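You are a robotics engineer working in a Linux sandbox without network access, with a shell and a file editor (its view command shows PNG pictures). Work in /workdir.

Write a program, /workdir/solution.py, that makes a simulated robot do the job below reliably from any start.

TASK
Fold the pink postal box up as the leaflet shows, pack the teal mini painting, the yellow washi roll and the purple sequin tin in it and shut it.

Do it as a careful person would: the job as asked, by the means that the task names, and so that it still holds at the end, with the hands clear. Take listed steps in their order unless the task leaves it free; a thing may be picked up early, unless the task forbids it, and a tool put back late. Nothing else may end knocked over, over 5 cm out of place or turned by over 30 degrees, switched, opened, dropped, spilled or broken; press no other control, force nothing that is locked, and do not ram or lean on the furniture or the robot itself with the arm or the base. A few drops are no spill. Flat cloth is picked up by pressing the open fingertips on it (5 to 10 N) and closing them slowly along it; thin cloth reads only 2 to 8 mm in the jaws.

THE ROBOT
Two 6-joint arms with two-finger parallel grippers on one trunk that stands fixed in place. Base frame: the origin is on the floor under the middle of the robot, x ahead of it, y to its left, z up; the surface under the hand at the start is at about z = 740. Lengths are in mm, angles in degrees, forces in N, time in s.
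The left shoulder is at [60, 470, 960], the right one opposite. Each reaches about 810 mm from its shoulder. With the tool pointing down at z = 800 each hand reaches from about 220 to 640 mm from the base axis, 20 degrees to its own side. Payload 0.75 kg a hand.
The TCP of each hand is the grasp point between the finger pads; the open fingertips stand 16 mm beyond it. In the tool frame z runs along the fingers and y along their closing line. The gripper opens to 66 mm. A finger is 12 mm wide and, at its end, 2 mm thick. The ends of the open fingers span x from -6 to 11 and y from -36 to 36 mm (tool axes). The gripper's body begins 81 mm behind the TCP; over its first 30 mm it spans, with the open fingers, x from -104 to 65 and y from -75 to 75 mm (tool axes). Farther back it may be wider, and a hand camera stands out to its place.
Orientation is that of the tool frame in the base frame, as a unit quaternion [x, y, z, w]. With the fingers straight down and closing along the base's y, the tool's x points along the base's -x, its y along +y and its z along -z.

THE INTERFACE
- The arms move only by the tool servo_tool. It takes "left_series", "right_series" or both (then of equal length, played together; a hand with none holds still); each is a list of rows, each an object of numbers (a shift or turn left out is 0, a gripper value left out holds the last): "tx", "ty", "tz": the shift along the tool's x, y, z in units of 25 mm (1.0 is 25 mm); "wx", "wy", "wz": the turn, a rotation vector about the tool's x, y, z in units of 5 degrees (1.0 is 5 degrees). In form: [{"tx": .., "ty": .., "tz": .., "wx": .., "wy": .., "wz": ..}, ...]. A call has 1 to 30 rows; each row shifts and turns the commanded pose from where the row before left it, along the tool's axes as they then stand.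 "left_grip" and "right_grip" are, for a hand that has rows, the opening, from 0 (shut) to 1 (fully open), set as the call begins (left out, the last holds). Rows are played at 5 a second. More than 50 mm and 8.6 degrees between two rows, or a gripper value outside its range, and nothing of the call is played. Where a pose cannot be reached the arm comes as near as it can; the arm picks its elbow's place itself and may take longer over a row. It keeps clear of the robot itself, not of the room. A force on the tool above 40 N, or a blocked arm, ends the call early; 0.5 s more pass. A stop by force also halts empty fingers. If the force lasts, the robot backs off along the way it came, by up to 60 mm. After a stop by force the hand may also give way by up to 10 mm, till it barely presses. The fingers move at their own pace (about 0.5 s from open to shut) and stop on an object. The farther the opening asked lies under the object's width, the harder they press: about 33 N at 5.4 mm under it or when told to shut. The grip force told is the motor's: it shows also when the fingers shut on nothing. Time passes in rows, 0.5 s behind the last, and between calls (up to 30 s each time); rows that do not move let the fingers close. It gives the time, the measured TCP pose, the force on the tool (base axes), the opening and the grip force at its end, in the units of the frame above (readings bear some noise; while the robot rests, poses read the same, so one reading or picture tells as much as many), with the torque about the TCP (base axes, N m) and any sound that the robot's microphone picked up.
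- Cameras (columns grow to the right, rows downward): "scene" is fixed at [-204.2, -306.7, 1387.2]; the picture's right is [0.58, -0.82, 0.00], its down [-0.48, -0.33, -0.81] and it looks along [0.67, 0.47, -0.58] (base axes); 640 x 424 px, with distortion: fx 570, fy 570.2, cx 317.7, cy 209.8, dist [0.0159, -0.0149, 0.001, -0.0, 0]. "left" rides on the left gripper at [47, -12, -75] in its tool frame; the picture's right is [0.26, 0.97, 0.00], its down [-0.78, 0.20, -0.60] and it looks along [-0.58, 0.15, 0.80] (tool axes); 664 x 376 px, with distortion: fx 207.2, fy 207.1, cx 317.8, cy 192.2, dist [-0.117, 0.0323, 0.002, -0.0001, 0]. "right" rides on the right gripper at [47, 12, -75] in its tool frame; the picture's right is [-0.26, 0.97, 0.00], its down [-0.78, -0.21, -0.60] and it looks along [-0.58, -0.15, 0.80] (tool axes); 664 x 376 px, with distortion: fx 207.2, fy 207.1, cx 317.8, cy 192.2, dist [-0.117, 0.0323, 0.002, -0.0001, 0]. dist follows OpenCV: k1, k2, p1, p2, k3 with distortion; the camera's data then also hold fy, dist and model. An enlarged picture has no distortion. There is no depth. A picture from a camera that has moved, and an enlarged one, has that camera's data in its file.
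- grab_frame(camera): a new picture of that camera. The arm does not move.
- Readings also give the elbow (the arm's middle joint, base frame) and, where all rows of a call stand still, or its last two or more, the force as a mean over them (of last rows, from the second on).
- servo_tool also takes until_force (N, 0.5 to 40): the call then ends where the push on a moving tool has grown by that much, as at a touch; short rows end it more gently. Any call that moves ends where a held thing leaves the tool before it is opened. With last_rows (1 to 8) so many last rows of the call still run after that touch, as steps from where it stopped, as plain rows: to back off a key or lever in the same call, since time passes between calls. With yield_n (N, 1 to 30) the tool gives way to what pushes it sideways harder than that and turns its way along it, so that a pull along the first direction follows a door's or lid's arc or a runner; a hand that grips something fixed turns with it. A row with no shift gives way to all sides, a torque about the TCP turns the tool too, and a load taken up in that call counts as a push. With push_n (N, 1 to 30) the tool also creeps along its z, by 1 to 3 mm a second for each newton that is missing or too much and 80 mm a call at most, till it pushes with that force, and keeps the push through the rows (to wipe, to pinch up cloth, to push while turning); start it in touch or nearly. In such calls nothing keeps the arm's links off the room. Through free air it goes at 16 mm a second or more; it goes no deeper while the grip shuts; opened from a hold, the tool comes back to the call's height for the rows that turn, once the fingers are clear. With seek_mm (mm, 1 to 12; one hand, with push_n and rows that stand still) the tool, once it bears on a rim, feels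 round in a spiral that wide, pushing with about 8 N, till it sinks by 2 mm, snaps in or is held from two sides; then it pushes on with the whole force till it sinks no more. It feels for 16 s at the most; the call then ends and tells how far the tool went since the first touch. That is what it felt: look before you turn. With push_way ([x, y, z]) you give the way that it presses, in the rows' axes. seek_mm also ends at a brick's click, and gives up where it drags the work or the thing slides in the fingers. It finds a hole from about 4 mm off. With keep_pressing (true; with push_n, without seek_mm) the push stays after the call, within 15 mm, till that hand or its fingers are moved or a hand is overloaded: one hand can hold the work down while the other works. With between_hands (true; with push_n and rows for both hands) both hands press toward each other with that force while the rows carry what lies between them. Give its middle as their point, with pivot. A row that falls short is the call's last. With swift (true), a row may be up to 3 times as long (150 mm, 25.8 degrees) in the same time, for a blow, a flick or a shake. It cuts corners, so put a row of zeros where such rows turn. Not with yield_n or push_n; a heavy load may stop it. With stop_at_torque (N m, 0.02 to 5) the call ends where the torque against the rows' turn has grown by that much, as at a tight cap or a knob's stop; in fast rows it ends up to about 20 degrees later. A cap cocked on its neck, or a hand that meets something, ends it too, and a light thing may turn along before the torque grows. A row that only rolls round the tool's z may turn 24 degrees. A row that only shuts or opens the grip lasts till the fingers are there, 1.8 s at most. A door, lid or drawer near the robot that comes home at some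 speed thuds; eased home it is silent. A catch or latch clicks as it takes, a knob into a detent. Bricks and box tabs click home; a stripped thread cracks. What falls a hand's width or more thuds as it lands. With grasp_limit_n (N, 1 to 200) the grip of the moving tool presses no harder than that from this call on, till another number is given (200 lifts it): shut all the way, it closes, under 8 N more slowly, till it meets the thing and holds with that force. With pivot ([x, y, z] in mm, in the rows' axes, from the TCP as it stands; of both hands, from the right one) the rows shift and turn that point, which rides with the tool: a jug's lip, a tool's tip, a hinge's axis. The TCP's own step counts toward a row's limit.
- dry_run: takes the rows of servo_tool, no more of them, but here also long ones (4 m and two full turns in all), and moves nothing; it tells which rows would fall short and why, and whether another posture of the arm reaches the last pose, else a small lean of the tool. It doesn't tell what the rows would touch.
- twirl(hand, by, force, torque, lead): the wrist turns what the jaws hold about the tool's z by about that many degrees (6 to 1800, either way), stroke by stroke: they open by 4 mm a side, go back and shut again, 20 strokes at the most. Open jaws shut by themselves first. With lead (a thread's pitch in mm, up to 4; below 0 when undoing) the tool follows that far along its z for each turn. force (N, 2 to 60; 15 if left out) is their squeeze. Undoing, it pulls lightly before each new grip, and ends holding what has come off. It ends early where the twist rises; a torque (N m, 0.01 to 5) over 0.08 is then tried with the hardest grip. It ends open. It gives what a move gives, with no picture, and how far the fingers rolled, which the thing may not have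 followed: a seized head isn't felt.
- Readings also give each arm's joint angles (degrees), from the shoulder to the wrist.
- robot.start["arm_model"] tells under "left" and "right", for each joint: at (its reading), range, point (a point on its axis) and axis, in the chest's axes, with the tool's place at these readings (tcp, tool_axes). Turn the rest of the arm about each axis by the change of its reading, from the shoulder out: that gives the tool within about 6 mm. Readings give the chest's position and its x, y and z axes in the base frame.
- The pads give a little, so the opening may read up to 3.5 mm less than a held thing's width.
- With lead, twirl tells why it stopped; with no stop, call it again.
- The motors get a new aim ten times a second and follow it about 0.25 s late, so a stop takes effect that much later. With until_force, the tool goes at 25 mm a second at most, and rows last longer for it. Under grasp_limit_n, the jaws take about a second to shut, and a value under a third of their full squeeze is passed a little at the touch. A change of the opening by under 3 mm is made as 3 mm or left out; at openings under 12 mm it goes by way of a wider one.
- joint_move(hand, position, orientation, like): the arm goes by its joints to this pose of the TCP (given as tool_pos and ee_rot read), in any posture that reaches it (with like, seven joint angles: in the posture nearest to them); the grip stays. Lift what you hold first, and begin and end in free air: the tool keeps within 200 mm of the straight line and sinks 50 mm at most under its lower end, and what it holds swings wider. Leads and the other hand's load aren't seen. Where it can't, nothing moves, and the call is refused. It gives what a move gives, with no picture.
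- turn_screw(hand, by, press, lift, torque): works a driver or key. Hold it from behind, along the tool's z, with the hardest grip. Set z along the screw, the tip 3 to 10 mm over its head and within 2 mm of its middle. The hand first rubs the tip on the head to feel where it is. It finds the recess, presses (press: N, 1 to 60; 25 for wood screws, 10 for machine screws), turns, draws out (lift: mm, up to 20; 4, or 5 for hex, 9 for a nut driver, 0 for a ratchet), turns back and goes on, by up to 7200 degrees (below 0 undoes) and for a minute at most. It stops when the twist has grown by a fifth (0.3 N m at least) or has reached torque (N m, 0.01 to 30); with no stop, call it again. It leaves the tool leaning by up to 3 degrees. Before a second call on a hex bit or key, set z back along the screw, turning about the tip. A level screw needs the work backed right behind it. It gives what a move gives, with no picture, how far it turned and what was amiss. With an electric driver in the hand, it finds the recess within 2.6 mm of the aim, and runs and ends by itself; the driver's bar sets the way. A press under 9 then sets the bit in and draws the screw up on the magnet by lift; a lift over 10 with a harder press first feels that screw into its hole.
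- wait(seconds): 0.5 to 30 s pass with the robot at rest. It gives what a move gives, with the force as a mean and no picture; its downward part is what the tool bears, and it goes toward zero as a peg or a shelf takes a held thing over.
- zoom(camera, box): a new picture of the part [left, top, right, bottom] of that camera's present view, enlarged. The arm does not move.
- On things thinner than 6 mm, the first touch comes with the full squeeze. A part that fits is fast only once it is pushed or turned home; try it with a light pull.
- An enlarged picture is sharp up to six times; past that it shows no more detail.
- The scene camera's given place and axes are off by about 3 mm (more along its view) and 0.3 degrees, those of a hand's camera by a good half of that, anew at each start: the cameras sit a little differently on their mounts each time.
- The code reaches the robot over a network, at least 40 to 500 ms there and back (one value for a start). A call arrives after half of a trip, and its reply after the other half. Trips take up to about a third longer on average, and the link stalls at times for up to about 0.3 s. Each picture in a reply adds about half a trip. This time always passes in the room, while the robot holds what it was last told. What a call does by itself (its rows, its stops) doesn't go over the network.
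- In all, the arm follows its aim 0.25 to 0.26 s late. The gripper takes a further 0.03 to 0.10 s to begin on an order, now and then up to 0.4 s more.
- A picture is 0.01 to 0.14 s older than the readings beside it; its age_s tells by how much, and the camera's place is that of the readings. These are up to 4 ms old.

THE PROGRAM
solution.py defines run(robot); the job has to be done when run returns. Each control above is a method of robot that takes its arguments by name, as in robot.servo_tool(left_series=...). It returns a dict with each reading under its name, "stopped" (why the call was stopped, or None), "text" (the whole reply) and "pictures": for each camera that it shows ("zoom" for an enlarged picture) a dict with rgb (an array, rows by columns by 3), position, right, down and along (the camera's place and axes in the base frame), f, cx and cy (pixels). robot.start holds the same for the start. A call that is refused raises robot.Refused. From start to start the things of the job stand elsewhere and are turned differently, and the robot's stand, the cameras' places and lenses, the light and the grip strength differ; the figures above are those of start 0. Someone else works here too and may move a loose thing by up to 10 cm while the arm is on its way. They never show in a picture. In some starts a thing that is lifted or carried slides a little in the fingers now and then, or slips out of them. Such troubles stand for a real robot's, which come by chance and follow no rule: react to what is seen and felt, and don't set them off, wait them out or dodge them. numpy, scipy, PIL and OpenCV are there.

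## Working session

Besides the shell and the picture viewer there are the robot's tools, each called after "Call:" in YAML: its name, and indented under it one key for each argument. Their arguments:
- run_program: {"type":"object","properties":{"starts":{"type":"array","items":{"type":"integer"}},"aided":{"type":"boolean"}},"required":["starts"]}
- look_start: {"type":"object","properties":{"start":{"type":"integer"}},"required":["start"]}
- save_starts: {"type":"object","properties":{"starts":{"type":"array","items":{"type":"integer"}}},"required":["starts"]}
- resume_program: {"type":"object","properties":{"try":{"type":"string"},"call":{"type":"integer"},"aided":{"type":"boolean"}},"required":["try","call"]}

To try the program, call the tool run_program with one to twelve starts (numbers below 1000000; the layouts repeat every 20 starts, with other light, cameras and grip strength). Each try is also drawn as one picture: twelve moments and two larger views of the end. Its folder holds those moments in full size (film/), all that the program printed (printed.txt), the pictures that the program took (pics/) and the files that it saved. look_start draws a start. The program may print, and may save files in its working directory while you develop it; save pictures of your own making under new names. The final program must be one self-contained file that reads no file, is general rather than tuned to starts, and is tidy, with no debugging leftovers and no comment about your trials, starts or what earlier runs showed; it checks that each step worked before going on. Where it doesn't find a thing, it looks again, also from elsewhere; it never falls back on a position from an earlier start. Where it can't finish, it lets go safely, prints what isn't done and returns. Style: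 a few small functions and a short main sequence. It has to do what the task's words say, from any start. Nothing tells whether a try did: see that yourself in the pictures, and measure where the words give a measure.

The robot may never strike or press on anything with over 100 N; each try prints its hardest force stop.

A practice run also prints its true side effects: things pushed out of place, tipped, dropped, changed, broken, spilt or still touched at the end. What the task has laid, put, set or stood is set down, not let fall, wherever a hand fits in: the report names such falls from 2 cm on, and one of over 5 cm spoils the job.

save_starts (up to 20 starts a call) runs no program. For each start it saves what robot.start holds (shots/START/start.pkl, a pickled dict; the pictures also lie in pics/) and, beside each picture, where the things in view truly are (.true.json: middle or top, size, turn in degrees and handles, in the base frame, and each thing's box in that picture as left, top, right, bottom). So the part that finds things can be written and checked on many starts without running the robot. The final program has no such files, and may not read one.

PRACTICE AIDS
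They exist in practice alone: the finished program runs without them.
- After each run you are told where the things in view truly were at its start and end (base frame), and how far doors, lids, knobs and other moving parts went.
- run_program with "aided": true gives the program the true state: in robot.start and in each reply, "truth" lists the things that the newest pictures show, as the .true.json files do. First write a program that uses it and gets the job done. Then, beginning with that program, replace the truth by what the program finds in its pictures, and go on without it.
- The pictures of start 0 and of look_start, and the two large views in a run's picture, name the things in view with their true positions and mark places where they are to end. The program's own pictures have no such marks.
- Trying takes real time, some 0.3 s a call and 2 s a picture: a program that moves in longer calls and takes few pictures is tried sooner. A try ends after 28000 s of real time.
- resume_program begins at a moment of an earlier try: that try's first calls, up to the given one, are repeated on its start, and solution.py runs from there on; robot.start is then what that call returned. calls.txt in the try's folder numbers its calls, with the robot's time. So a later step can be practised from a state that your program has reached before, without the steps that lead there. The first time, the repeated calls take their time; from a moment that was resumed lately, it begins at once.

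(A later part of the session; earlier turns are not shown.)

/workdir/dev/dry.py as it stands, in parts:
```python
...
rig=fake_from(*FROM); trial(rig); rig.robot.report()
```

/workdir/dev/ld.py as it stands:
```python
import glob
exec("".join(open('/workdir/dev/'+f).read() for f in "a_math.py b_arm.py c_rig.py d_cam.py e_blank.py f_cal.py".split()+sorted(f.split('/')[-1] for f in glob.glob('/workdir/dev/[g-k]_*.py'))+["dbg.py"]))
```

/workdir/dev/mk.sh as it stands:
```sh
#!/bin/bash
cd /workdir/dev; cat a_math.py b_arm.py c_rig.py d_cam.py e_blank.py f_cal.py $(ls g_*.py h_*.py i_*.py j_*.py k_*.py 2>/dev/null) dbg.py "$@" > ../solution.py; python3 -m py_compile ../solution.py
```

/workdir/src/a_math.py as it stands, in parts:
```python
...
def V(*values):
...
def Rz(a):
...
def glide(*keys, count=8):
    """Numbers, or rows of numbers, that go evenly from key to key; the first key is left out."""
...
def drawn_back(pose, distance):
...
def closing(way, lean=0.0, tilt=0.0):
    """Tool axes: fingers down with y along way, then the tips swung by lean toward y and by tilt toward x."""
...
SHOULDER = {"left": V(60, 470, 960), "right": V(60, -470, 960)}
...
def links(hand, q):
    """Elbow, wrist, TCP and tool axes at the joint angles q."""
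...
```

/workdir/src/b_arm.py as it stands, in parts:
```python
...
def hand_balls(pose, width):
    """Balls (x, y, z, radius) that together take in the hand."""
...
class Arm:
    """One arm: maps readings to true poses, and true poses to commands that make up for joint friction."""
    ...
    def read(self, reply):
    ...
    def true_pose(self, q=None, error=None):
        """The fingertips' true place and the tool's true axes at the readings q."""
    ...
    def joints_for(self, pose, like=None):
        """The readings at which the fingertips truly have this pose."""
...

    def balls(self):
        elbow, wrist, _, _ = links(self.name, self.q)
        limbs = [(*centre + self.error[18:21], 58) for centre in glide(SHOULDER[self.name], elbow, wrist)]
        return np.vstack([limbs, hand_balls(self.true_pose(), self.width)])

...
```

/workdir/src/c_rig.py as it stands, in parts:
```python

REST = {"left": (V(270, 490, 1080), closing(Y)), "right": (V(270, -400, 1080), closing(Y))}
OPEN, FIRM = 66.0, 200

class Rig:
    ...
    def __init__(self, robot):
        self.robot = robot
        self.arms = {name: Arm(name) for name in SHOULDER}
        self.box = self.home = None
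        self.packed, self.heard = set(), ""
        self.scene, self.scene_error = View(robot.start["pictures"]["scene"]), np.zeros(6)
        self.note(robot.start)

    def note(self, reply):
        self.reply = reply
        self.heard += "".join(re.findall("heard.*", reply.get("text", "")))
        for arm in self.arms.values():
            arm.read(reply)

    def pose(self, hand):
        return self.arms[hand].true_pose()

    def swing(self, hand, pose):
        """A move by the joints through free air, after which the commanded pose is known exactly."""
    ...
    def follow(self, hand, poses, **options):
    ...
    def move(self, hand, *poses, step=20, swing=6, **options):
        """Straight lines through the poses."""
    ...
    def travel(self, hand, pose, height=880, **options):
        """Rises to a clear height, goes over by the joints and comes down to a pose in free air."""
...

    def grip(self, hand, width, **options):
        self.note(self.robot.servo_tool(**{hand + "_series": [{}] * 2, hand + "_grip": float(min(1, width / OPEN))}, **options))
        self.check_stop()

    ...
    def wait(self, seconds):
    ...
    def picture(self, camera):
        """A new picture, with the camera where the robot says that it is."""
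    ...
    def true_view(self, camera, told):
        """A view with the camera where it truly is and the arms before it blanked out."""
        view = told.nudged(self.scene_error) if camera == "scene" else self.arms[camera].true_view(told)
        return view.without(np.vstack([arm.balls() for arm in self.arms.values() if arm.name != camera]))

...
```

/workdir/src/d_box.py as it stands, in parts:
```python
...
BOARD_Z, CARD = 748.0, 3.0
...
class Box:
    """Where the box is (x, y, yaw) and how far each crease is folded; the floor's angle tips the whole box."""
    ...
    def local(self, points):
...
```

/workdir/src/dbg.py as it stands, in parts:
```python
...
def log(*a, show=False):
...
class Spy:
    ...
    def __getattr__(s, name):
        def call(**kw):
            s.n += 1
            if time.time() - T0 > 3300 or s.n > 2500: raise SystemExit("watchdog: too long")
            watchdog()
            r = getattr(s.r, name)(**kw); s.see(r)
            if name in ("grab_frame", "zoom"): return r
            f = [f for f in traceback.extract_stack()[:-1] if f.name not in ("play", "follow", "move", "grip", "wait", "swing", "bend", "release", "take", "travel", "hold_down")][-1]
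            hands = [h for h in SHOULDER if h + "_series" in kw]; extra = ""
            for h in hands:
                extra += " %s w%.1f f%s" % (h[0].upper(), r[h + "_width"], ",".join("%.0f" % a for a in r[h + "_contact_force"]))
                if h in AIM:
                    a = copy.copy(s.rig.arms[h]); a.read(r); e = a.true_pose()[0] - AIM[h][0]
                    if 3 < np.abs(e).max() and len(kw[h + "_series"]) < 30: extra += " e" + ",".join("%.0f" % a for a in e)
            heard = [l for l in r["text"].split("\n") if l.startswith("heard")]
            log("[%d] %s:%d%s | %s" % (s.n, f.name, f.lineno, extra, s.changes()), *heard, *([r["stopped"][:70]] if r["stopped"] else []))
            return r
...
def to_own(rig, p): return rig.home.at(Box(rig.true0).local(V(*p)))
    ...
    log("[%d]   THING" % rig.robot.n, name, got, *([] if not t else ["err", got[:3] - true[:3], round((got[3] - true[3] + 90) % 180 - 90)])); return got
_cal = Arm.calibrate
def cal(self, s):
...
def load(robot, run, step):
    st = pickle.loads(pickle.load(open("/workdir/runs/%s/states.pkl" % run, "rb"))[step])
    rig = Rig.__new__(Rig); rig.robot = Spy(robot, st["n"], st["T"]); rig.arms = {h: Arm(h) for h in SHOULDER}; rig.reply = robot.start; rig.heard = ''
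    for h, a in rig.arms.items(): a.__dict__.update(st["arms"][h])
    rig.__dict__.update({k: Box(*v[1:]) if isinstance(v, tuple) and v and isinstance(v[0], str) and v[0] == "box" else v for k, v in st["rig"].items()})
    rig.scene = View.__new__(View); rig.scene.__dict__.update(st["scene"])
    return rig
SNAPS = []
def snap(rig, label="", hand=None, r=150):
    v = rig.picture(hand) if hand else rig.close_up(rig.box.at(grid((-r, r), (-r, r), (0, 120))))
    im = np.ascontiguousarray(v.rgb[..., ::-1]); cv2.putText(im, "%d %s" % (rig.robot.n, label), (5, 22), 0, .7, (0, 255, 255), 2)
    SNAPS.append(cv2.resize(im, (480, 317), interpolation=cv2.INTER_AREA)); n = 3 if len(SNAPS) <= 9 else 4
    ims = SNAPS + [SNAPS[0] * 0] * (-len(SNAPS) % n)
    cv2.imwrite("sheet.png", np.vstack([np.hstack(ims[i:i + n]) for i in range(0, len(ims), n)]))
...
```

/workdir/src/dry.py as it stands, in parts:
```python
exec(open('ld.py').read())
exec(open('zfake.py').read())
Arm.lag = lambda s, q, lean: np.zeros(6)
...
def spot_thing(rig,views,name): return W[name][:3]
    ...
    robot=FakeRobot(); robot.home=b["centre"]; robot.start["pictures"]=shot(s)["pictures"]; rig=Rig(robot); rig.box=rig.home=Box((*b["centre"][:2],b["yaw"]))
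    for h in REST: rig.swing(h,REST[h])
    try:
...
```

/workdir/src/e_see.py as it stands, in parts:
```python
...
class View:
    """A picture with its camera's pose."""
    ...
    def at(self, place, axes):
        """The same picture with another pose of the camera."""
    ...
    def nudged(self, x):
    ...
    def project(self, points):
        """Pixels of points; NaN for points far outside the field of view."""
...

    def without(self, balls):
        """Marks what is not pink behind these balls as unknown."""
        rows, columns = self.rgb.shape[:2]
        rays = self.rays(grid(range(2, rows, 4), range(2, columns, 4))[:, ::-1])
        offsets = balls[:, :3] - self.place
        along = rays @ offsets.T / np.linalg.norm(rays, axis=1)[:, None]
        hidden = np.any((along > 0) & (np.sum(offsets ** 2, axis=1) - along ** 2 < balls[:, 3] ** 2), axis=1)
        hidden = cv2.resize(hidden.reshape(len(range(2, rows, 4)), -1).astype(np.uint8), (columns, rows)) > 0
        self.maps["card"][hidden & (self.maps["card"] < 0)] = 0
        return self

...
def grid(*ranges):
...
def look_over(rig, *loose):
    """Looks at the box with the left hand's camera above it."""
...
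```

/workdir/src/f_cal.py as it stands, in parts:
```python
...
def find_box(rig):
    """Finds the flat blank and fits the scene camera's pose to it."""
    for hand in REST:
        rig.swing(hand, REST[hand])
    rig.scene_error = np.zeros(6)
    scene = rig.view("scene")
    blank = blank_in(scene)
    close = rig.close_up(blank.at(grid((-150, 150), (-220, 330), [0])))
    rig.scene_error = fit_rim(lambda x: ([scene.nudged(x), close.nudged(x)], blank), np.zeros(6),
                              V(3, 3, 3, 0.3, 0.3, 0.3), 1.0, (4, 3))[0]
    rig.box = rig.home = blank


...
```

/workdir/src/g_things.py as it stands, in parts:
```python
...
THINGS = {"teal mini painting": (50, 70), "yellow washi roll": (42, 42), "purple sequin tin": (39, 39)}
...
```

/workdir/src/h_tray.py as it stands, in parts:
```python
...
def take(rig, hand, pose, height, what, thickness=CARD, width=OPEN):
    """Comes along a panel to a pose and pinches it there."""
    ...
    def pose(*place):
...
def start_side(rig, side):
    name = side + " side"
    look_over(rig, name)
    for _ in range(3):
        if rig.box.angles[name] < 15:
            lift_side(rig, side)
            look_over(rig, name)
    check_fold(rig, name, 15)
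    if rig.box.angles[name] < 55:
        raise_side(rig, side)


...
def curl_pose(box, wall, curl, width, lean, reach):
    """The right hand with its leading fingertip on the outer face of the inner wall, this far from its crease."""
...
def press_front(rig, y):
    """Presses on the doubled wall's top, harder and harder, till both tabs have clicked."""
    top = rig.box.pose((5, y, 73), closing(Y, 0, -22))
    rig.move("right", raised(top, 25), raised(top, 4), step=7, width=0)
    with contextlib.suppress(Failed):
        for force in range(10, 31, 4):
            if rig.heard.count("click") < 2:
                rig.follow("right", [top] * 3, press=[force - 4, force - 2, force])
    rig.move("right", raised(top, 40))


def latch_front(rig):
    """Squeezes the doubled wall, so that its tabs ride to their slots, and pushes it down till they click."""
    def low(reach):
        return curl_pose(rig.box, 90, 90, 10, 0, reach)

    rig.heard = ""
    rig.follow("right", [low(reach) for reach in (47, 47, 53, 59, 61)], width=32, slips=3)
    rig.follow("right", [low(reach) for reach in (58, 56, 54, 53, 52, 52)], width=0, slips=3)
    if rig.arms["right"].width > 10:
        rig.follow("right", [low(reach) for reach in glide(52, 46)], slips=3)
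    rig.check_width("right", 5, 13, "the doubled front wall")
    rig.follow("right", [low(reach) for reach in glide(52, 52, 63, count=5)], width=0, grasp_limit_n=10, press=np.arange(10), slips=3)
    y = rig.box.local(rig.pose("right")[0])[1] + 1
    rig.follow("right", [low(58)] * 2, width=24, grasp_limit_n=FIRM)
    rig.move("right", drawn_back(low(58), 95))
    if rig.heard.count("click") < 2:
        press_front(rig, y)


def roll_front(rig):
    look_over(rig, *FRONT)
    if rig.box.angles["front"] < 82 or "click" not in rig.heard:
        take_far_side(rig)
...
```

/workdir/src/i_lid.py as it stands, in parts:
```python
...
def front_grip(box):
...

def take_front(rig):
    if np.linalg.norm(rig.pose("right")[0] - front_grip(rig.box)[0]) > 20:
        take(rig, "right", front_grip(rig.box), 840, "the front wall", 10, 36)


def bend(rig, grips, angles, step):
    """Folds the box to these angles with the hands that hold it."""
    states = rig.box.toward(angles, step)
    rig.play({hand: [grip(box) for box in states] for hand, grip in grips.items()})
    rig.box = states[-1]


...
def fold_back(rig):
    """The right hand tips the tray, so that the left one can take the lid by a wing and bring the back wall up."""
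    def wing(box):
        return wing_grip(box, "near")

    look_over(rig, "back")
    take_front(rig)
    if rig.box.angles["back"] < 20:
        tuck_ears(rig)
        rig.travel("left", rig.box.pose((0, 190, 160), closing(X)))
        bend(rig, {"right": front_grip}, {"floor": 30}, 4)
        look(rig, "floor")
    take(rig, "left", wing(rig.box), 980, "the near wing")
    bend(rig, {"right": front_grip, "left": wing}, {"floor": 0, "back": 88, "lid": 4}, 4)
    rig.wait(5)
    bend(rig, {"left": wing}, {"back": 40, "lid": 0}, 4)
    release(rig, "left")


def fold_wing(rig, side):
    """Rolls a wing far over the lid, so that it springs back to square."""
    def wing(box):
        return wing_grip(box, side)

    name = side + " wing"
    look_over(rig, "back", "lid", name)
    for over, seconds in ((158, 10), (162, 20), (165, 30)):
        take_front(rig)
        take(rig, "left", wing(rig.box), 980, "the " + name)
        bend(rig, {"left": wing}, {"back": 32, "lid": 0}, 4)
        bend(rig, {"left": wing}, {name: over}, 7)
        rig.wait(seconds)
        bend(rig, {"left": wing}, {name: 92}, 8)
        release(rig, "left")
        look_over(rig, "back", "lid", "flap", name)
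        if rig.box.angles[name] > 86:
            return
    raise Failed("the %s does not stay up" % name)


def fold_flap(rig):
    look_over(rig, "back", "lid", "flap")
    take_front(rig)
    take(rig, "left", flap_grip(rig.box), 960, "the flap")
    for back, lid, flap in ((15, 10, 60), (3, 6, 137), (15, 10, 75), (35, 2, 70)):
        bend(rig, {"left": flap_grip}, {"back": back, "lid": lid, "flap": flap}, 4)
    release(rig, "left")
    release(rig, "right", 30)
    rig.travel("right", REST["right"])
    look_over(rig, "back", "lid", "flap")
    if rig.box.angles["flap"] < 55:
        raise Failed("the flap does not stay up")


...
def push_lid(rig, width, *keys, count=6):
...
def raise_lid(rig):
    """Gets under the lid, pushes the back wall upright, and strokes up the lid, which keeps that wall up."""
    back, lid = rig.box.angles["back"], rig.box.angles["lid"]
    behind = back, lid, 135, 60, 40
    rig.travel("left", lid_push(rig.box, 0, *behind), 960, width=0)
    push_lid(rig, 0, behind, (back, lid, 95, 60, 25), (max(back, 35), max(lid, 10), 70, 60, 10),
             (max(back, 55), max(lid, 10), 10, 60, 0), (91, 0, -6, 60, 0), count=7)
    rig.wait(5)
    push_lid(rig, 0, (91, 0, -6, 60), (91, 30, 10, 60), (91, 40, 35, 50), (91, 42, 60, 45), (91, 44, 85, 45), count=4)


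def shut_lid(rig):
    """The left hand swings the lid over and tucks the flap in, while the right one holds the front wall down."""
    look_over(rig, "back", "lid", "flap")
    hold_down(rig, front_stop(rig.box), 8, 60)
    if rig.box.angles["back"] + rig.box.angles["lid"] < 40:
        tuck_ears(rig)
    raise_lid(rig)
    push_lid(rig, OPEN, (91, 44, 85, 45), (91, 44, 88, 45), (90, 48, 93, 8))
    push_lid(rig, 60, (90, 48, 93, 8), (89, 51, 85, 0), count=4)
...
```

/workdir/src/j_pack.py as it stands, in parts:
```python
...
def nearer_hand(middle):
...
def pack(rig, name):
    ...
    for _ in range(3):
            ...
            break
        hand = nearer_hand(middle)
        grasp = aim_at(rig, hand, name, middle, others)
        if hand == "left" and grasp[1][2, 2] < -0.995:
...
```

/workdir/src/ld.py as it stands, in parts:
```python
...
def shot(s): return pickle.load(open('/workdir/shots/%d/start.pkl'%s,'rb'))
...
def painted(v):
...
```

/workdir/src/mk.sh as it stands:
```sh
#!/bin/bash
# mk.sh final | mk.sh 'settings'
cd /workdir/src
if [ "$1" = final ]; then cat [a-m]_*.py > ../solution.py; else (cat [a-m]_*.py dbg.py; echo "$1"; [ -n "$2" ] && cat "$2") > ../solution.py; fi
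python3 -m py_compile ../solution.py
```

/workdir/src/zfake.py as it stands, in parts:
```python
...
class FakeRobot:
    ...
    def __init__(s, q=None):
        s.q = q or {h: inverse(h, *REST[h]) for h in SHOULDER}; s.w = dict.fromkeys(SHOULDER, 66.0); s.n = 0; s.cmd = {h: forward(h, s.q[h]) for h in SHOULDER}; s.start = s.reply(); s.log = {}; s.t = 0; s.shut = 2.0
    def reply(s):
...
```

```bash
cd /workdir/src; ls ../runs/079_start16/pics; cat > t1.py <<'EOF'
exec(open('ld.py').read())
f=sorted(glob.glob('../runs/079_start16/pics/*scene.png'))[-1]
d=json.load(open(f[:-4]+'.json')); d["rgb"]=cv2.imread(f)[...,::-1].copy(); v=View(d)
cv2.imwrite('/tmp/a.png',np.hstack([v.rgb[...,::-1],painted(v)]))
b=Box((406,261,0))
for p in ((0,0,3),(0,200,3),(0,-180,3),(-165,0,0),(0,-300,0),(0,380,0),(200,-300,0)):
    u=v.project(b.at(p)).astype(int); print(p, v.rgb[u[1]-2:u[1]+3,u[0]-2:u[0]+3].mean((0,1)))
EOF
python3 t1.py
```

```text
000_left.json
000_left.png
000_right.json
000_right.png
000_scene.json
000_scene.png
003_scene.json
003_scene.png
(0, 0, 3) [59.  59.3 58.1]
(0, 200, 3) [43.6 42.9 38.6]
(0, -180, 3) [7.5 7.2 5.9]
(-165, 0, 0) [64.6 64.1 59.2]
(0, -300, 0) [73.4 74.1 72.3]
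(0, 380, 0) [89.6 89.9 87.3]
(200, -300, 0) [176.6 150.1 108. ]
```

View /tmp/a.png

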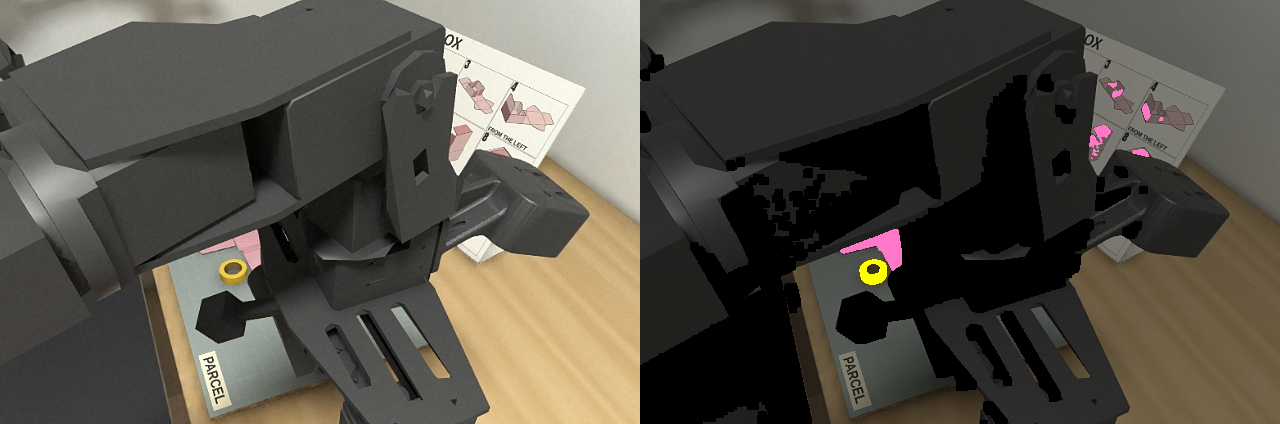

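```bash
cd /workdir/src; cat ../runs/079_start16/calls.txt; cat > t1.py <<'EOF'
exec(open('ld.py').read())
for s in list(range(20))+[36]:
    d=shot(s); c=d["pictures"]["scene"]; print(s,np.round(c["position"]),np.round(V(*c["along"])*100),np.round(d["right_tool_pos"]),np.round(d["left_tool_pos"]))
EOF
python3 t1.py
```

```text
1 1.6 s joint_move
2 3.6 s joint_move
3 3.8 s grab_frame
0 [-204. -307. 1387.] [ 67.  47. -58.] [ 331. -126. 1027.] [ 371.  257. 1058.]
1 [ -94. -346. 1486.] [ 53.  48. -70.] [ 322. -148. 1028.] [388. 157. 955.]
2 [ 102.  722. 1496.] [ 41. -54. -73.] [ 333. -119. 1019.] [ 368.  200. 1036.]
3 [  -4. -504. 1921.] [ 32.  43. -84.] [ 376. -184. 1003.] [ 338.  107. 1026.]
4 [ 134. -646. 1352.] [ 36.  73. -58.] [ 324. -143. 1035.] [ 346.   77. 1027.]
5 [-244. -586. 1656.] [ 51.  59. -63.] [ 335. -114. 1034.] [ 367.  265. 1075.]
6 [ -15. -511. 1925.] [ 36.  40. -84.] [ 344. -237. 1001.] [ 280.   78. 1059.]
7 [  98.  676. 1522.] [ 22. -61. -76.] [ 263. -121. 1083.] [ 327.  136. 1007.]
8 [ 376. -383. 1700.] [  4.  48. -87.] [ 326. -138. 1008.] [ 355.  223. 1075.]
9 [ 113.  267. 1805.] [ 20. -22. -96.] [ 284.  -60. 1064.] [ 399.  260. 1026.]
10 [ -81. -378. 1474.] [ 44.  59. -67.] [ 346.  -78. 1016.] [ 322.  148. 1039.]
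11 [-182. -266. 1444.] [ 61.  40. -68.] [ 333. -118.  993.] [ 364.  205. 1039.]
12 [ 167.  -78. 1757.] [ 18.   4. -98.] [ 389. -305. 1009.] [ 353.   36. 1028.]
13 [ 258. -470. 1441.] [ 18.  71. -68.] [ 288.  -36. 1080.] [468. 377. 991.]
14 [ 119.  687. 1527.] [ 28. -59. -76.] [ 265. -117. 1075.] [ 344.   85. 1016.]
15 [ -28. -362. 1638.] [ 43.  34. -84.] [ 448. -293.  998.] [ 286.   52. 1065.]
16 [ 192. -565. 1368.] [ 29.  73. -62.] [ 281.  -72. 1081.] [382. 272. 992.]
17 [ 183. -642. 1351.] [ 24.  76. -60.] [ 322. -149. 1046.] [ 320.  152. 1014.]
18 [-466. -584. 2024.] [ 56.  45. -70.] [343. -87. 978.] [ 324.  144. 1047.]
19 [-174. -238. 1382.] [ 65.  52. -56.] [ 353.  -31. 1029.] [ 397.  290. 1062.]
36 [ -42. -457. 1910.] [ 33.  44. -84.] [ 282.  -67. 1074.] [ 396.  330. 1054.]
```

```bash
cd /workdir/src; ./lg 079_start13 9 | head -5; ls ../runs/079_start13/pics | grep scene.png | tr '\n' ' '; cat > t1.py <<'EOF'
exec(open('ld.py').read())
st=pickle.loads(pickle.load(open('../runs/079_start13/states.pkl','rb'))[9])
f=sorted(glob.glob('../runs/079_start13/pics/*scene.png'))[-1]
d=json.load(open(f[:-4]+'.json')); d["rgb"]=cv2.imread(f)[...,::-1].copy(); v=View(d).nudged(st["rig"]["scene_error"])
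class R: home=Box(*st["rig"]["home"][1:])
print([spot_thing(R,[v],n) for n in THINGS])
a=Arm("right"); a.__dict__.update(st["arms"]["right"]); print(a.error[:6],a.error[18:21])
for spot in ((395,65),(395,100),(370,100),(370,125),(345,125)): print(spot,a.joints_for(curl_pose(Box((*spot,0)),90,90,0,0,-20)))
cv2.imwrite('/tmp/a.png',cv2.resize(np.hstack([v.rgb[...,::-1],painted(v)]),None,fx=.7,fy=.7))
EOF
python3 t1.py
```

```text
STEP 9 bring_forward call 185 clock 508.4
[189]   LOOK [400.7 235.2  -0.2] err [ 0.3 -0.   0.1] F=47(+0) T=-3(-4) I=6(+5)
[191] take_far_side:990 L w32.0 f-15,2,-2
[192] take_far_side:990 L w32.0 f4,-1,4
[193] take_far_side:990 L w32.0 f6,-1,5
000_scene.png 003_scene.png 229_scene.png [array([307.,  -4., 756.]), array([514.,  56., 756.]), array([ 454., -112.,  756.])]
[-1.1  0.1 -0.1  3.9  0.2 -0.1] [-1.3 -6.  -0.1]
(395, 65) [ 62.3  47.5  57.8 -24.9  65.   68.6]
(395, 100) [ 64.   56.9  39.6 -24.   73.8  66.9]
(370, 100) [ 66.2  53.1  47.1 -24.8  71.2  70.4]
(370, 125) [ 67.2  62.7  28.4 -24.1  80.1  68.1]
(345, 125) [ 69.5  57.8  38.  -24.7  76.5  71.9]
```

View /tmp/a.png

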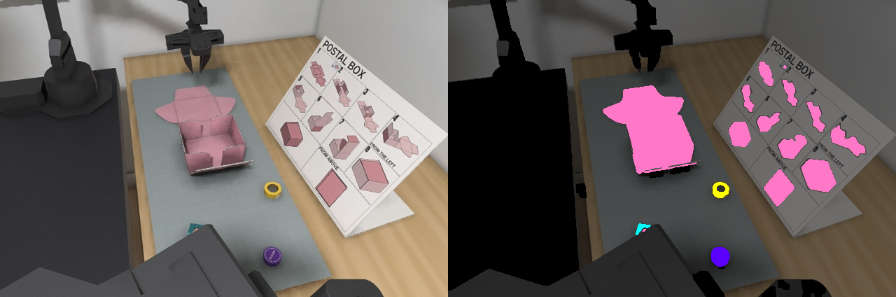

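```bash
cd /workdir/src; python3 - <<'EOF'
import re,glob
def sub(f,a,b,n=1):
    s=open(f).read(); assert a in s,(f,a); open(f,'w').write(s.replace(a,b) if n==0 else s.replace(a,b,n))
open('ed.py','w').write('''def sub(f,a,b,n=1):
    s=open(f).read(); assert a in s,(f,a); open(f,'w').write(s.replace(a,b) if n==0 else s.replace(a,b,n))
def cut(f,a,b,new):
    s=open(f).read(); i=s.index(a); j=s.index(b,i) if b else len(s); open(f,'w').write(s[:i]+new+s[j:])
''')
exec(open('ed.py').read())
sub('b_arm.py','''    def balls(self):
        elbow, wrist, _, _ = links(self.name, self.q)
        limbs = [(*centre + self.error[18:21], 58) for centre in glide(SHOULDER[self.name], elbow, wrist)]
        return np.vstack([limbs, hand_balls(self.true_pose(), self.width)])''','''    def balls(self, q):
        elbow, wrist, _, _ = links(self.name, q)
        limbs = [(*centre + self.error[18:21], 58) for centre in glide(SHOULDER[self.name], elbow, wrist)]
        return np.vstack([limbs, hand_balls(self.true_pose(q), self.width)])''')
sub('c_rig.py','arm.balls() for','arm.balls(arm.q) for')
sub('c_rig.py','''REST = {"left": (V(270, 490, 1080), closing(Y)), "right": (V(270, -400, 1080), closing(Y))}
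''','''RESTS = {"left": [(270, 490, 1080), (340, 540, 1020), (230, 560, 1080), (230, 380, 1080), (420, 560, 1020), (150, 300, 1080)],
         "right": [(270, -400, 1080), (330, -470, 1000), (230, -330, 1080), (310, -600, 1000), (160, -260, 1060), (200, -680, 1020)]}
''')
sub('c_rig.py','''        self.note(robot.start)

''','''        self.note(robot.start)
        self.rest = {hand: self.rest_pose(hand) for hand in RESTS}

    def rest_pose(self, hand):
        """The resting pose in which an arm hides the least of the table from the scene camera."""
        arm, rays = self.arms[hand], grid(range(220, 640, 20), range(-330, 560, 20), [BOARD_Z]) - self.scene.place
        poses = [(V(*point), closing(Y)) for point in RESTS[hand]]
        hidden = [self.scene.blocked(rays, arm.balls(arm.joints_for(pose)) + (0, 0, 0, 12)).sum() for pose in poses]
        return poses[np.argmin(hidden + 8 * np.arange(len(poses)))]

''')
sub('c_rig.py','''    def grip(self''','''    def park(self, hand, height=880, **options):
        if np.linalg.norm(self.pose(hand)[0] - self.rest[hand][0]) > 30:
            self.travel(hand, self.rest[hand], height, **options)

    def grip(self''')
cut('e_see.py','    def without(self','        hidden = cv2.resize','''    def blocked(self, rays, balls):
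        offsets = balls[:, :3] - self.place
        along = rays @ offsets.T / np.linalg.norm(rays, axis=1)[:, None]
        return np.any((along > 0) & (np.sum(offsets ** 2, axis=1) - along ** 2 < balls[:, 3] ** 2), axis=1)

    def without(self, balls):
        """Marks what is not pink behind these balls as unknown."""
        rows, columns = self.rgb.shape[:2]
        hidden = self.blocked(self.rays(grid(range(2, rows, 4), range(2, columns, 4))[:, ::-1]), balls)
''')
for f in glob.glob('[f-m]_*.py'):
    s=open(f).read()
    s=re.sub(r'rig\.travel\((hand|"right"), REST\[(hand|"right")\]',r'rig.park(\1',s)
    s=s.replace('rig.swing(hand, REST[hand])','rig.swing(hand, rig.rest[hand])').replace('for hand in REST:','for hand in rig.arms:')
    open(f,'w').write(s)
sub('dry.py','for h in REST: rig.swing(h,REST[h])','for h in RESTS: rig.swing(h,rig.rest[h])\n    INFO.append("rest %s %s"%(rig.rest["left"][0],rig.rest["right"][0]))')
sub('zfake.py','*REST[h]','V(*RESTS[h][0]), closing(Y)')
sub('dbg.py','v = rig.picture(hand) if hand else','v = rig.picture(hand or "scene") if hand or not rig.box else')
sub('dbg.py','''rig.scene.__dict__.update(st["scene"])
''','''rig.scene.__dict__.update(st["scene"]); rig.rest = {h: rig.rest_pose(h) for h in RESTS}
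''')
sub('dbg.py','_cal = Arm','''_spot = spot_things
def spot_things(rig, names):
    got = _spot(rig, names); T = rig.robot.T
    log("[%d]   SPOT" % rig.robot.n, *("%s %s%s" % (n.split()[-1], m[:2], " err %s" % (m - to_own(rig, T[n]["centre"]))[:2] if n in T else "") for n, m in got.items())); return got
_cal = Arm''')
sub('dbg.py','"travel", "hold_down")','"travel", "hold_down", "park")')
# lid
cut('i_lid.py','    push_lid(rig, 0, behind, (back','\n\ndef shut_lid','''    push_lid(rig, 0, behind, (back, lid, 95, 60, 25), (max(back, 35), max(lid, 5), 70, 60, 5),
             (max(back, 76), max(lid, 6), 45, 68, 0), (91, 0, -6, 68, 0), count=7)
    rig.wait(5)
    push_lid(rig, 0, (91, 0, -6, 68), (91, 30, 10, 60), (91, 40, 35, 50), (91, 42, 60, 45), (91, 44, 85, 45), count=4)
''')
cut('i_lid.py','def take_front','def bend','''def take_front(rig, x, *loose):
    """The right hand takes the front wall and turns the box till its lid points at x, where the left one has room."""
    if np.linalg.norm(rig.pose("right")[0] - front_grip(rig.box)[0]) > 20:
        look_over(rig, *loose)
        take(rig, "right", front_grip(rig.box), 840, "the front wall", 10, 36)
    wall = rig.box.at((0, -63, 0))
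    yaw = np.clip((wall[0] - x) / 7.5, -10, 10)
    rig.box = Box((*(wall + Rz(yaw) @ V(0, 63, 0))[:2], yaw), rig.box.angles)
    rig.move("right", front_grip(rig.box), swing=1.5)
    look_over(rig, *loose)


''')
sub('i_lid.py','''    look_over(rig, "back")
    take_front(rig)
''','''    take_front(rig, 410, "back")
''')
sub('i_lid.py','''    look_over(rig, "back", "lid", name)
    for over, seconds in ((158, 10), (162, 20), (165, 30)):
        take_front(rig)
''','''    take_front(rig, 410 if side == "near" else min(390, rig.home.spot[0] + 15), "back", "lid", name)
    for over, seconds in ((158, 10), (162, 20), (165, 30)):
''')
sub('i_lid.py','''    look_over(rig, "back", "lid", "flap")
    take_front(rig)
''','''    take_front(rig, 390, "back", "lid", "flap")
''')
# pack
sub('j_pack.py','''    for _ in range(3):
        middles = spot''','''    for passed_on in range(3):
        middles = spot''')
sub('j_pack.py','hand = nearer_hand(middle)\n','hand = "left" if passed_on else nearer_hand(middle)\n')
# latch
cut('h_tray.py','''    rig.follow("right", [low(reach) for reach in glide(52, 52, 63''','    if rig.heard.count("click") < 2:\n        press_front','''    y = rig.box.local(rig.pose("right")[0])[1] + 1
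    for squeeze in (9, 14):
        if rig.heard.count("click") < 2:
            rig.follow("right", [low(reach) for reach in (52, 52, 48, 44, 40, 38, 38)], width=13, slips=3)
            rig.follow("right", [low(reach) for reach in [42] * 6 + glide(42, 62, count=12)], width=0, grasp_limit_n=squeeze,
                       press=np.clip(np.arange(-5, 13) * 2, 0, squeeze + 3), slips=3)
    rig.follow("right", [low(62)] * 3, width=13, grasp_limit_n=FIRM, press=5, slips=3)
    rig.follow("right", [low(62)] * 2, width=24, slips=3)
    rig.move("right", drawn_back(low(58), 95))
''')
EOF
grep -n "REST\b" *.py; bash dryall.sh "0 2 4 5 7" "10 13 14 16 17" | cut -c1-420
```

```text
x1.py:24:    rig.travel("right", REST["right"])
0 [420. 243.   0.] rest [ 270.  490. 1080.] [ 270. -400. 1080.] ears [400. 235.] roll [420.  65.] Rt t0/0>285,60 Lt t0/0>378,224 Ly t0/0>390,249 Rp t0/0>285,-20 Lp t0/0>438,223
     fold_back:60 left jump -13 | t 933
2 [464. 196.   0.] rest [ 150.  300. 1080.] [ 270. -400. 1080.] ears [426. 235.] roll [395.  65.] Rt t12/-11>329,0 Lt t0/0>378,224 Ly t36/2>329,0 Ly t0/0>390,249 Rp t0/0>329,-20 Lp t0/0>438,223
     fold_back:60 left jump -7 | t 974
4 [457. 131.   0.] rest [ 270.  490. 1080.] [ 160. -260. 1060.] ears [419. 235.] roll [395.  65.] Rt t0/0>322,-20 Lt t0/0>378,224 Ry t16/2>322,20 Ly t0/0>390,249 Rp t0/0>322,-20 Lp t0/0>438,223
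     fold_back:60 left jump -7 | t 952
5 [455. 266.  -1.] rest [ 270.  490. 1080.] [ 270. -400. 1080.] ears [417. 235.] roll [370. 125.] Rt t0/0>320,60 Lt t0/0>378,224 Ly t0/0>390,249 Rp t0/0>320,-20 Lp t0/0>438,223
     carry:78 right j2 -2; carry:80 right j2 -3; carry:82 right j2 -2 | t 933
7 [407. 137.  -1.] rest [ 150.  300. 1080.] [ 270. -400. 1080.] ears [400. 235.] roll [395.  65.] Rt t0/0>280,-20 Lt t0/0>378,224 Ry t0/0>280,-20 Ly t0/0>390,249 Rp t0/0>280,-20 Lp t0/0>438,223
     fold_back:60 left jump -7 | t 955
10 [358. 238.   2.] rest [ 270.  490. 1080.] [ 330. -470. 1000.] ears [400. 235.] roll [395. 110.] Rt t0/0>320,0 Lt t0/0>338,224 Ry t0/0>280,-20 Ly t0/0>350,249 Rp t0/0>280,-20 Lp t0/0>398,223
      | t 969
13 [404. 235.   1.] rest [ 270.  490. 1080.] [ 310. -600. 1000.] ears [400. 235.] roll [395. 100.] Rt t0/0>280,-20 Lt t0/0>378,224 Ly t8/0>300,40 Ly t0/0>390,249 Rp t0/0>280,-20 Lp t0/0>438,223
      | t 964
14 [399. 179.   0.] rest [ 150.  300. 1080.] [ 270. -400. 1080.] ears [399. 235.] roll [395.  65.] Rt t0/0>280,-20 Lt t0/0>377,224 Ry t0/0>280,-20 Ly t0/0>389,249 Rp t12/-7>300,0 Lp t0/0>437,223
     fold_back:60 left jump -7 | t 975
16 [406. 261.   0.] rest [ 270.  490. 1080.] [ 200. -680. 1020.] ears [400. 235.] roll [420.  95.] Rt t20/-1>280,-20 Lt t0/0>378,224 Ly t0/0>390,249 Rp t0/0>280,-20 Lp t0/0>438,223
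     fold_back:60 left jump -4 | t 954
17 [350. 184.   0.] rest [ 270.  490. 1080.] [ 160. -260. 1060.] ears [392. 235.] roll [395.  65.] Rt t0/0>320,0 Lt t0/0>338,224 Ry t0/0>320,0 Ly t0/0>350,249 Rp t0/0>280,-20 Lp t0/0>398,223
     fold_back:60 left jump -7 | t 964
```

```bash
cd /workdir/src; ./mk.sh 'TRIES=3'
```

```text
(no output)
```

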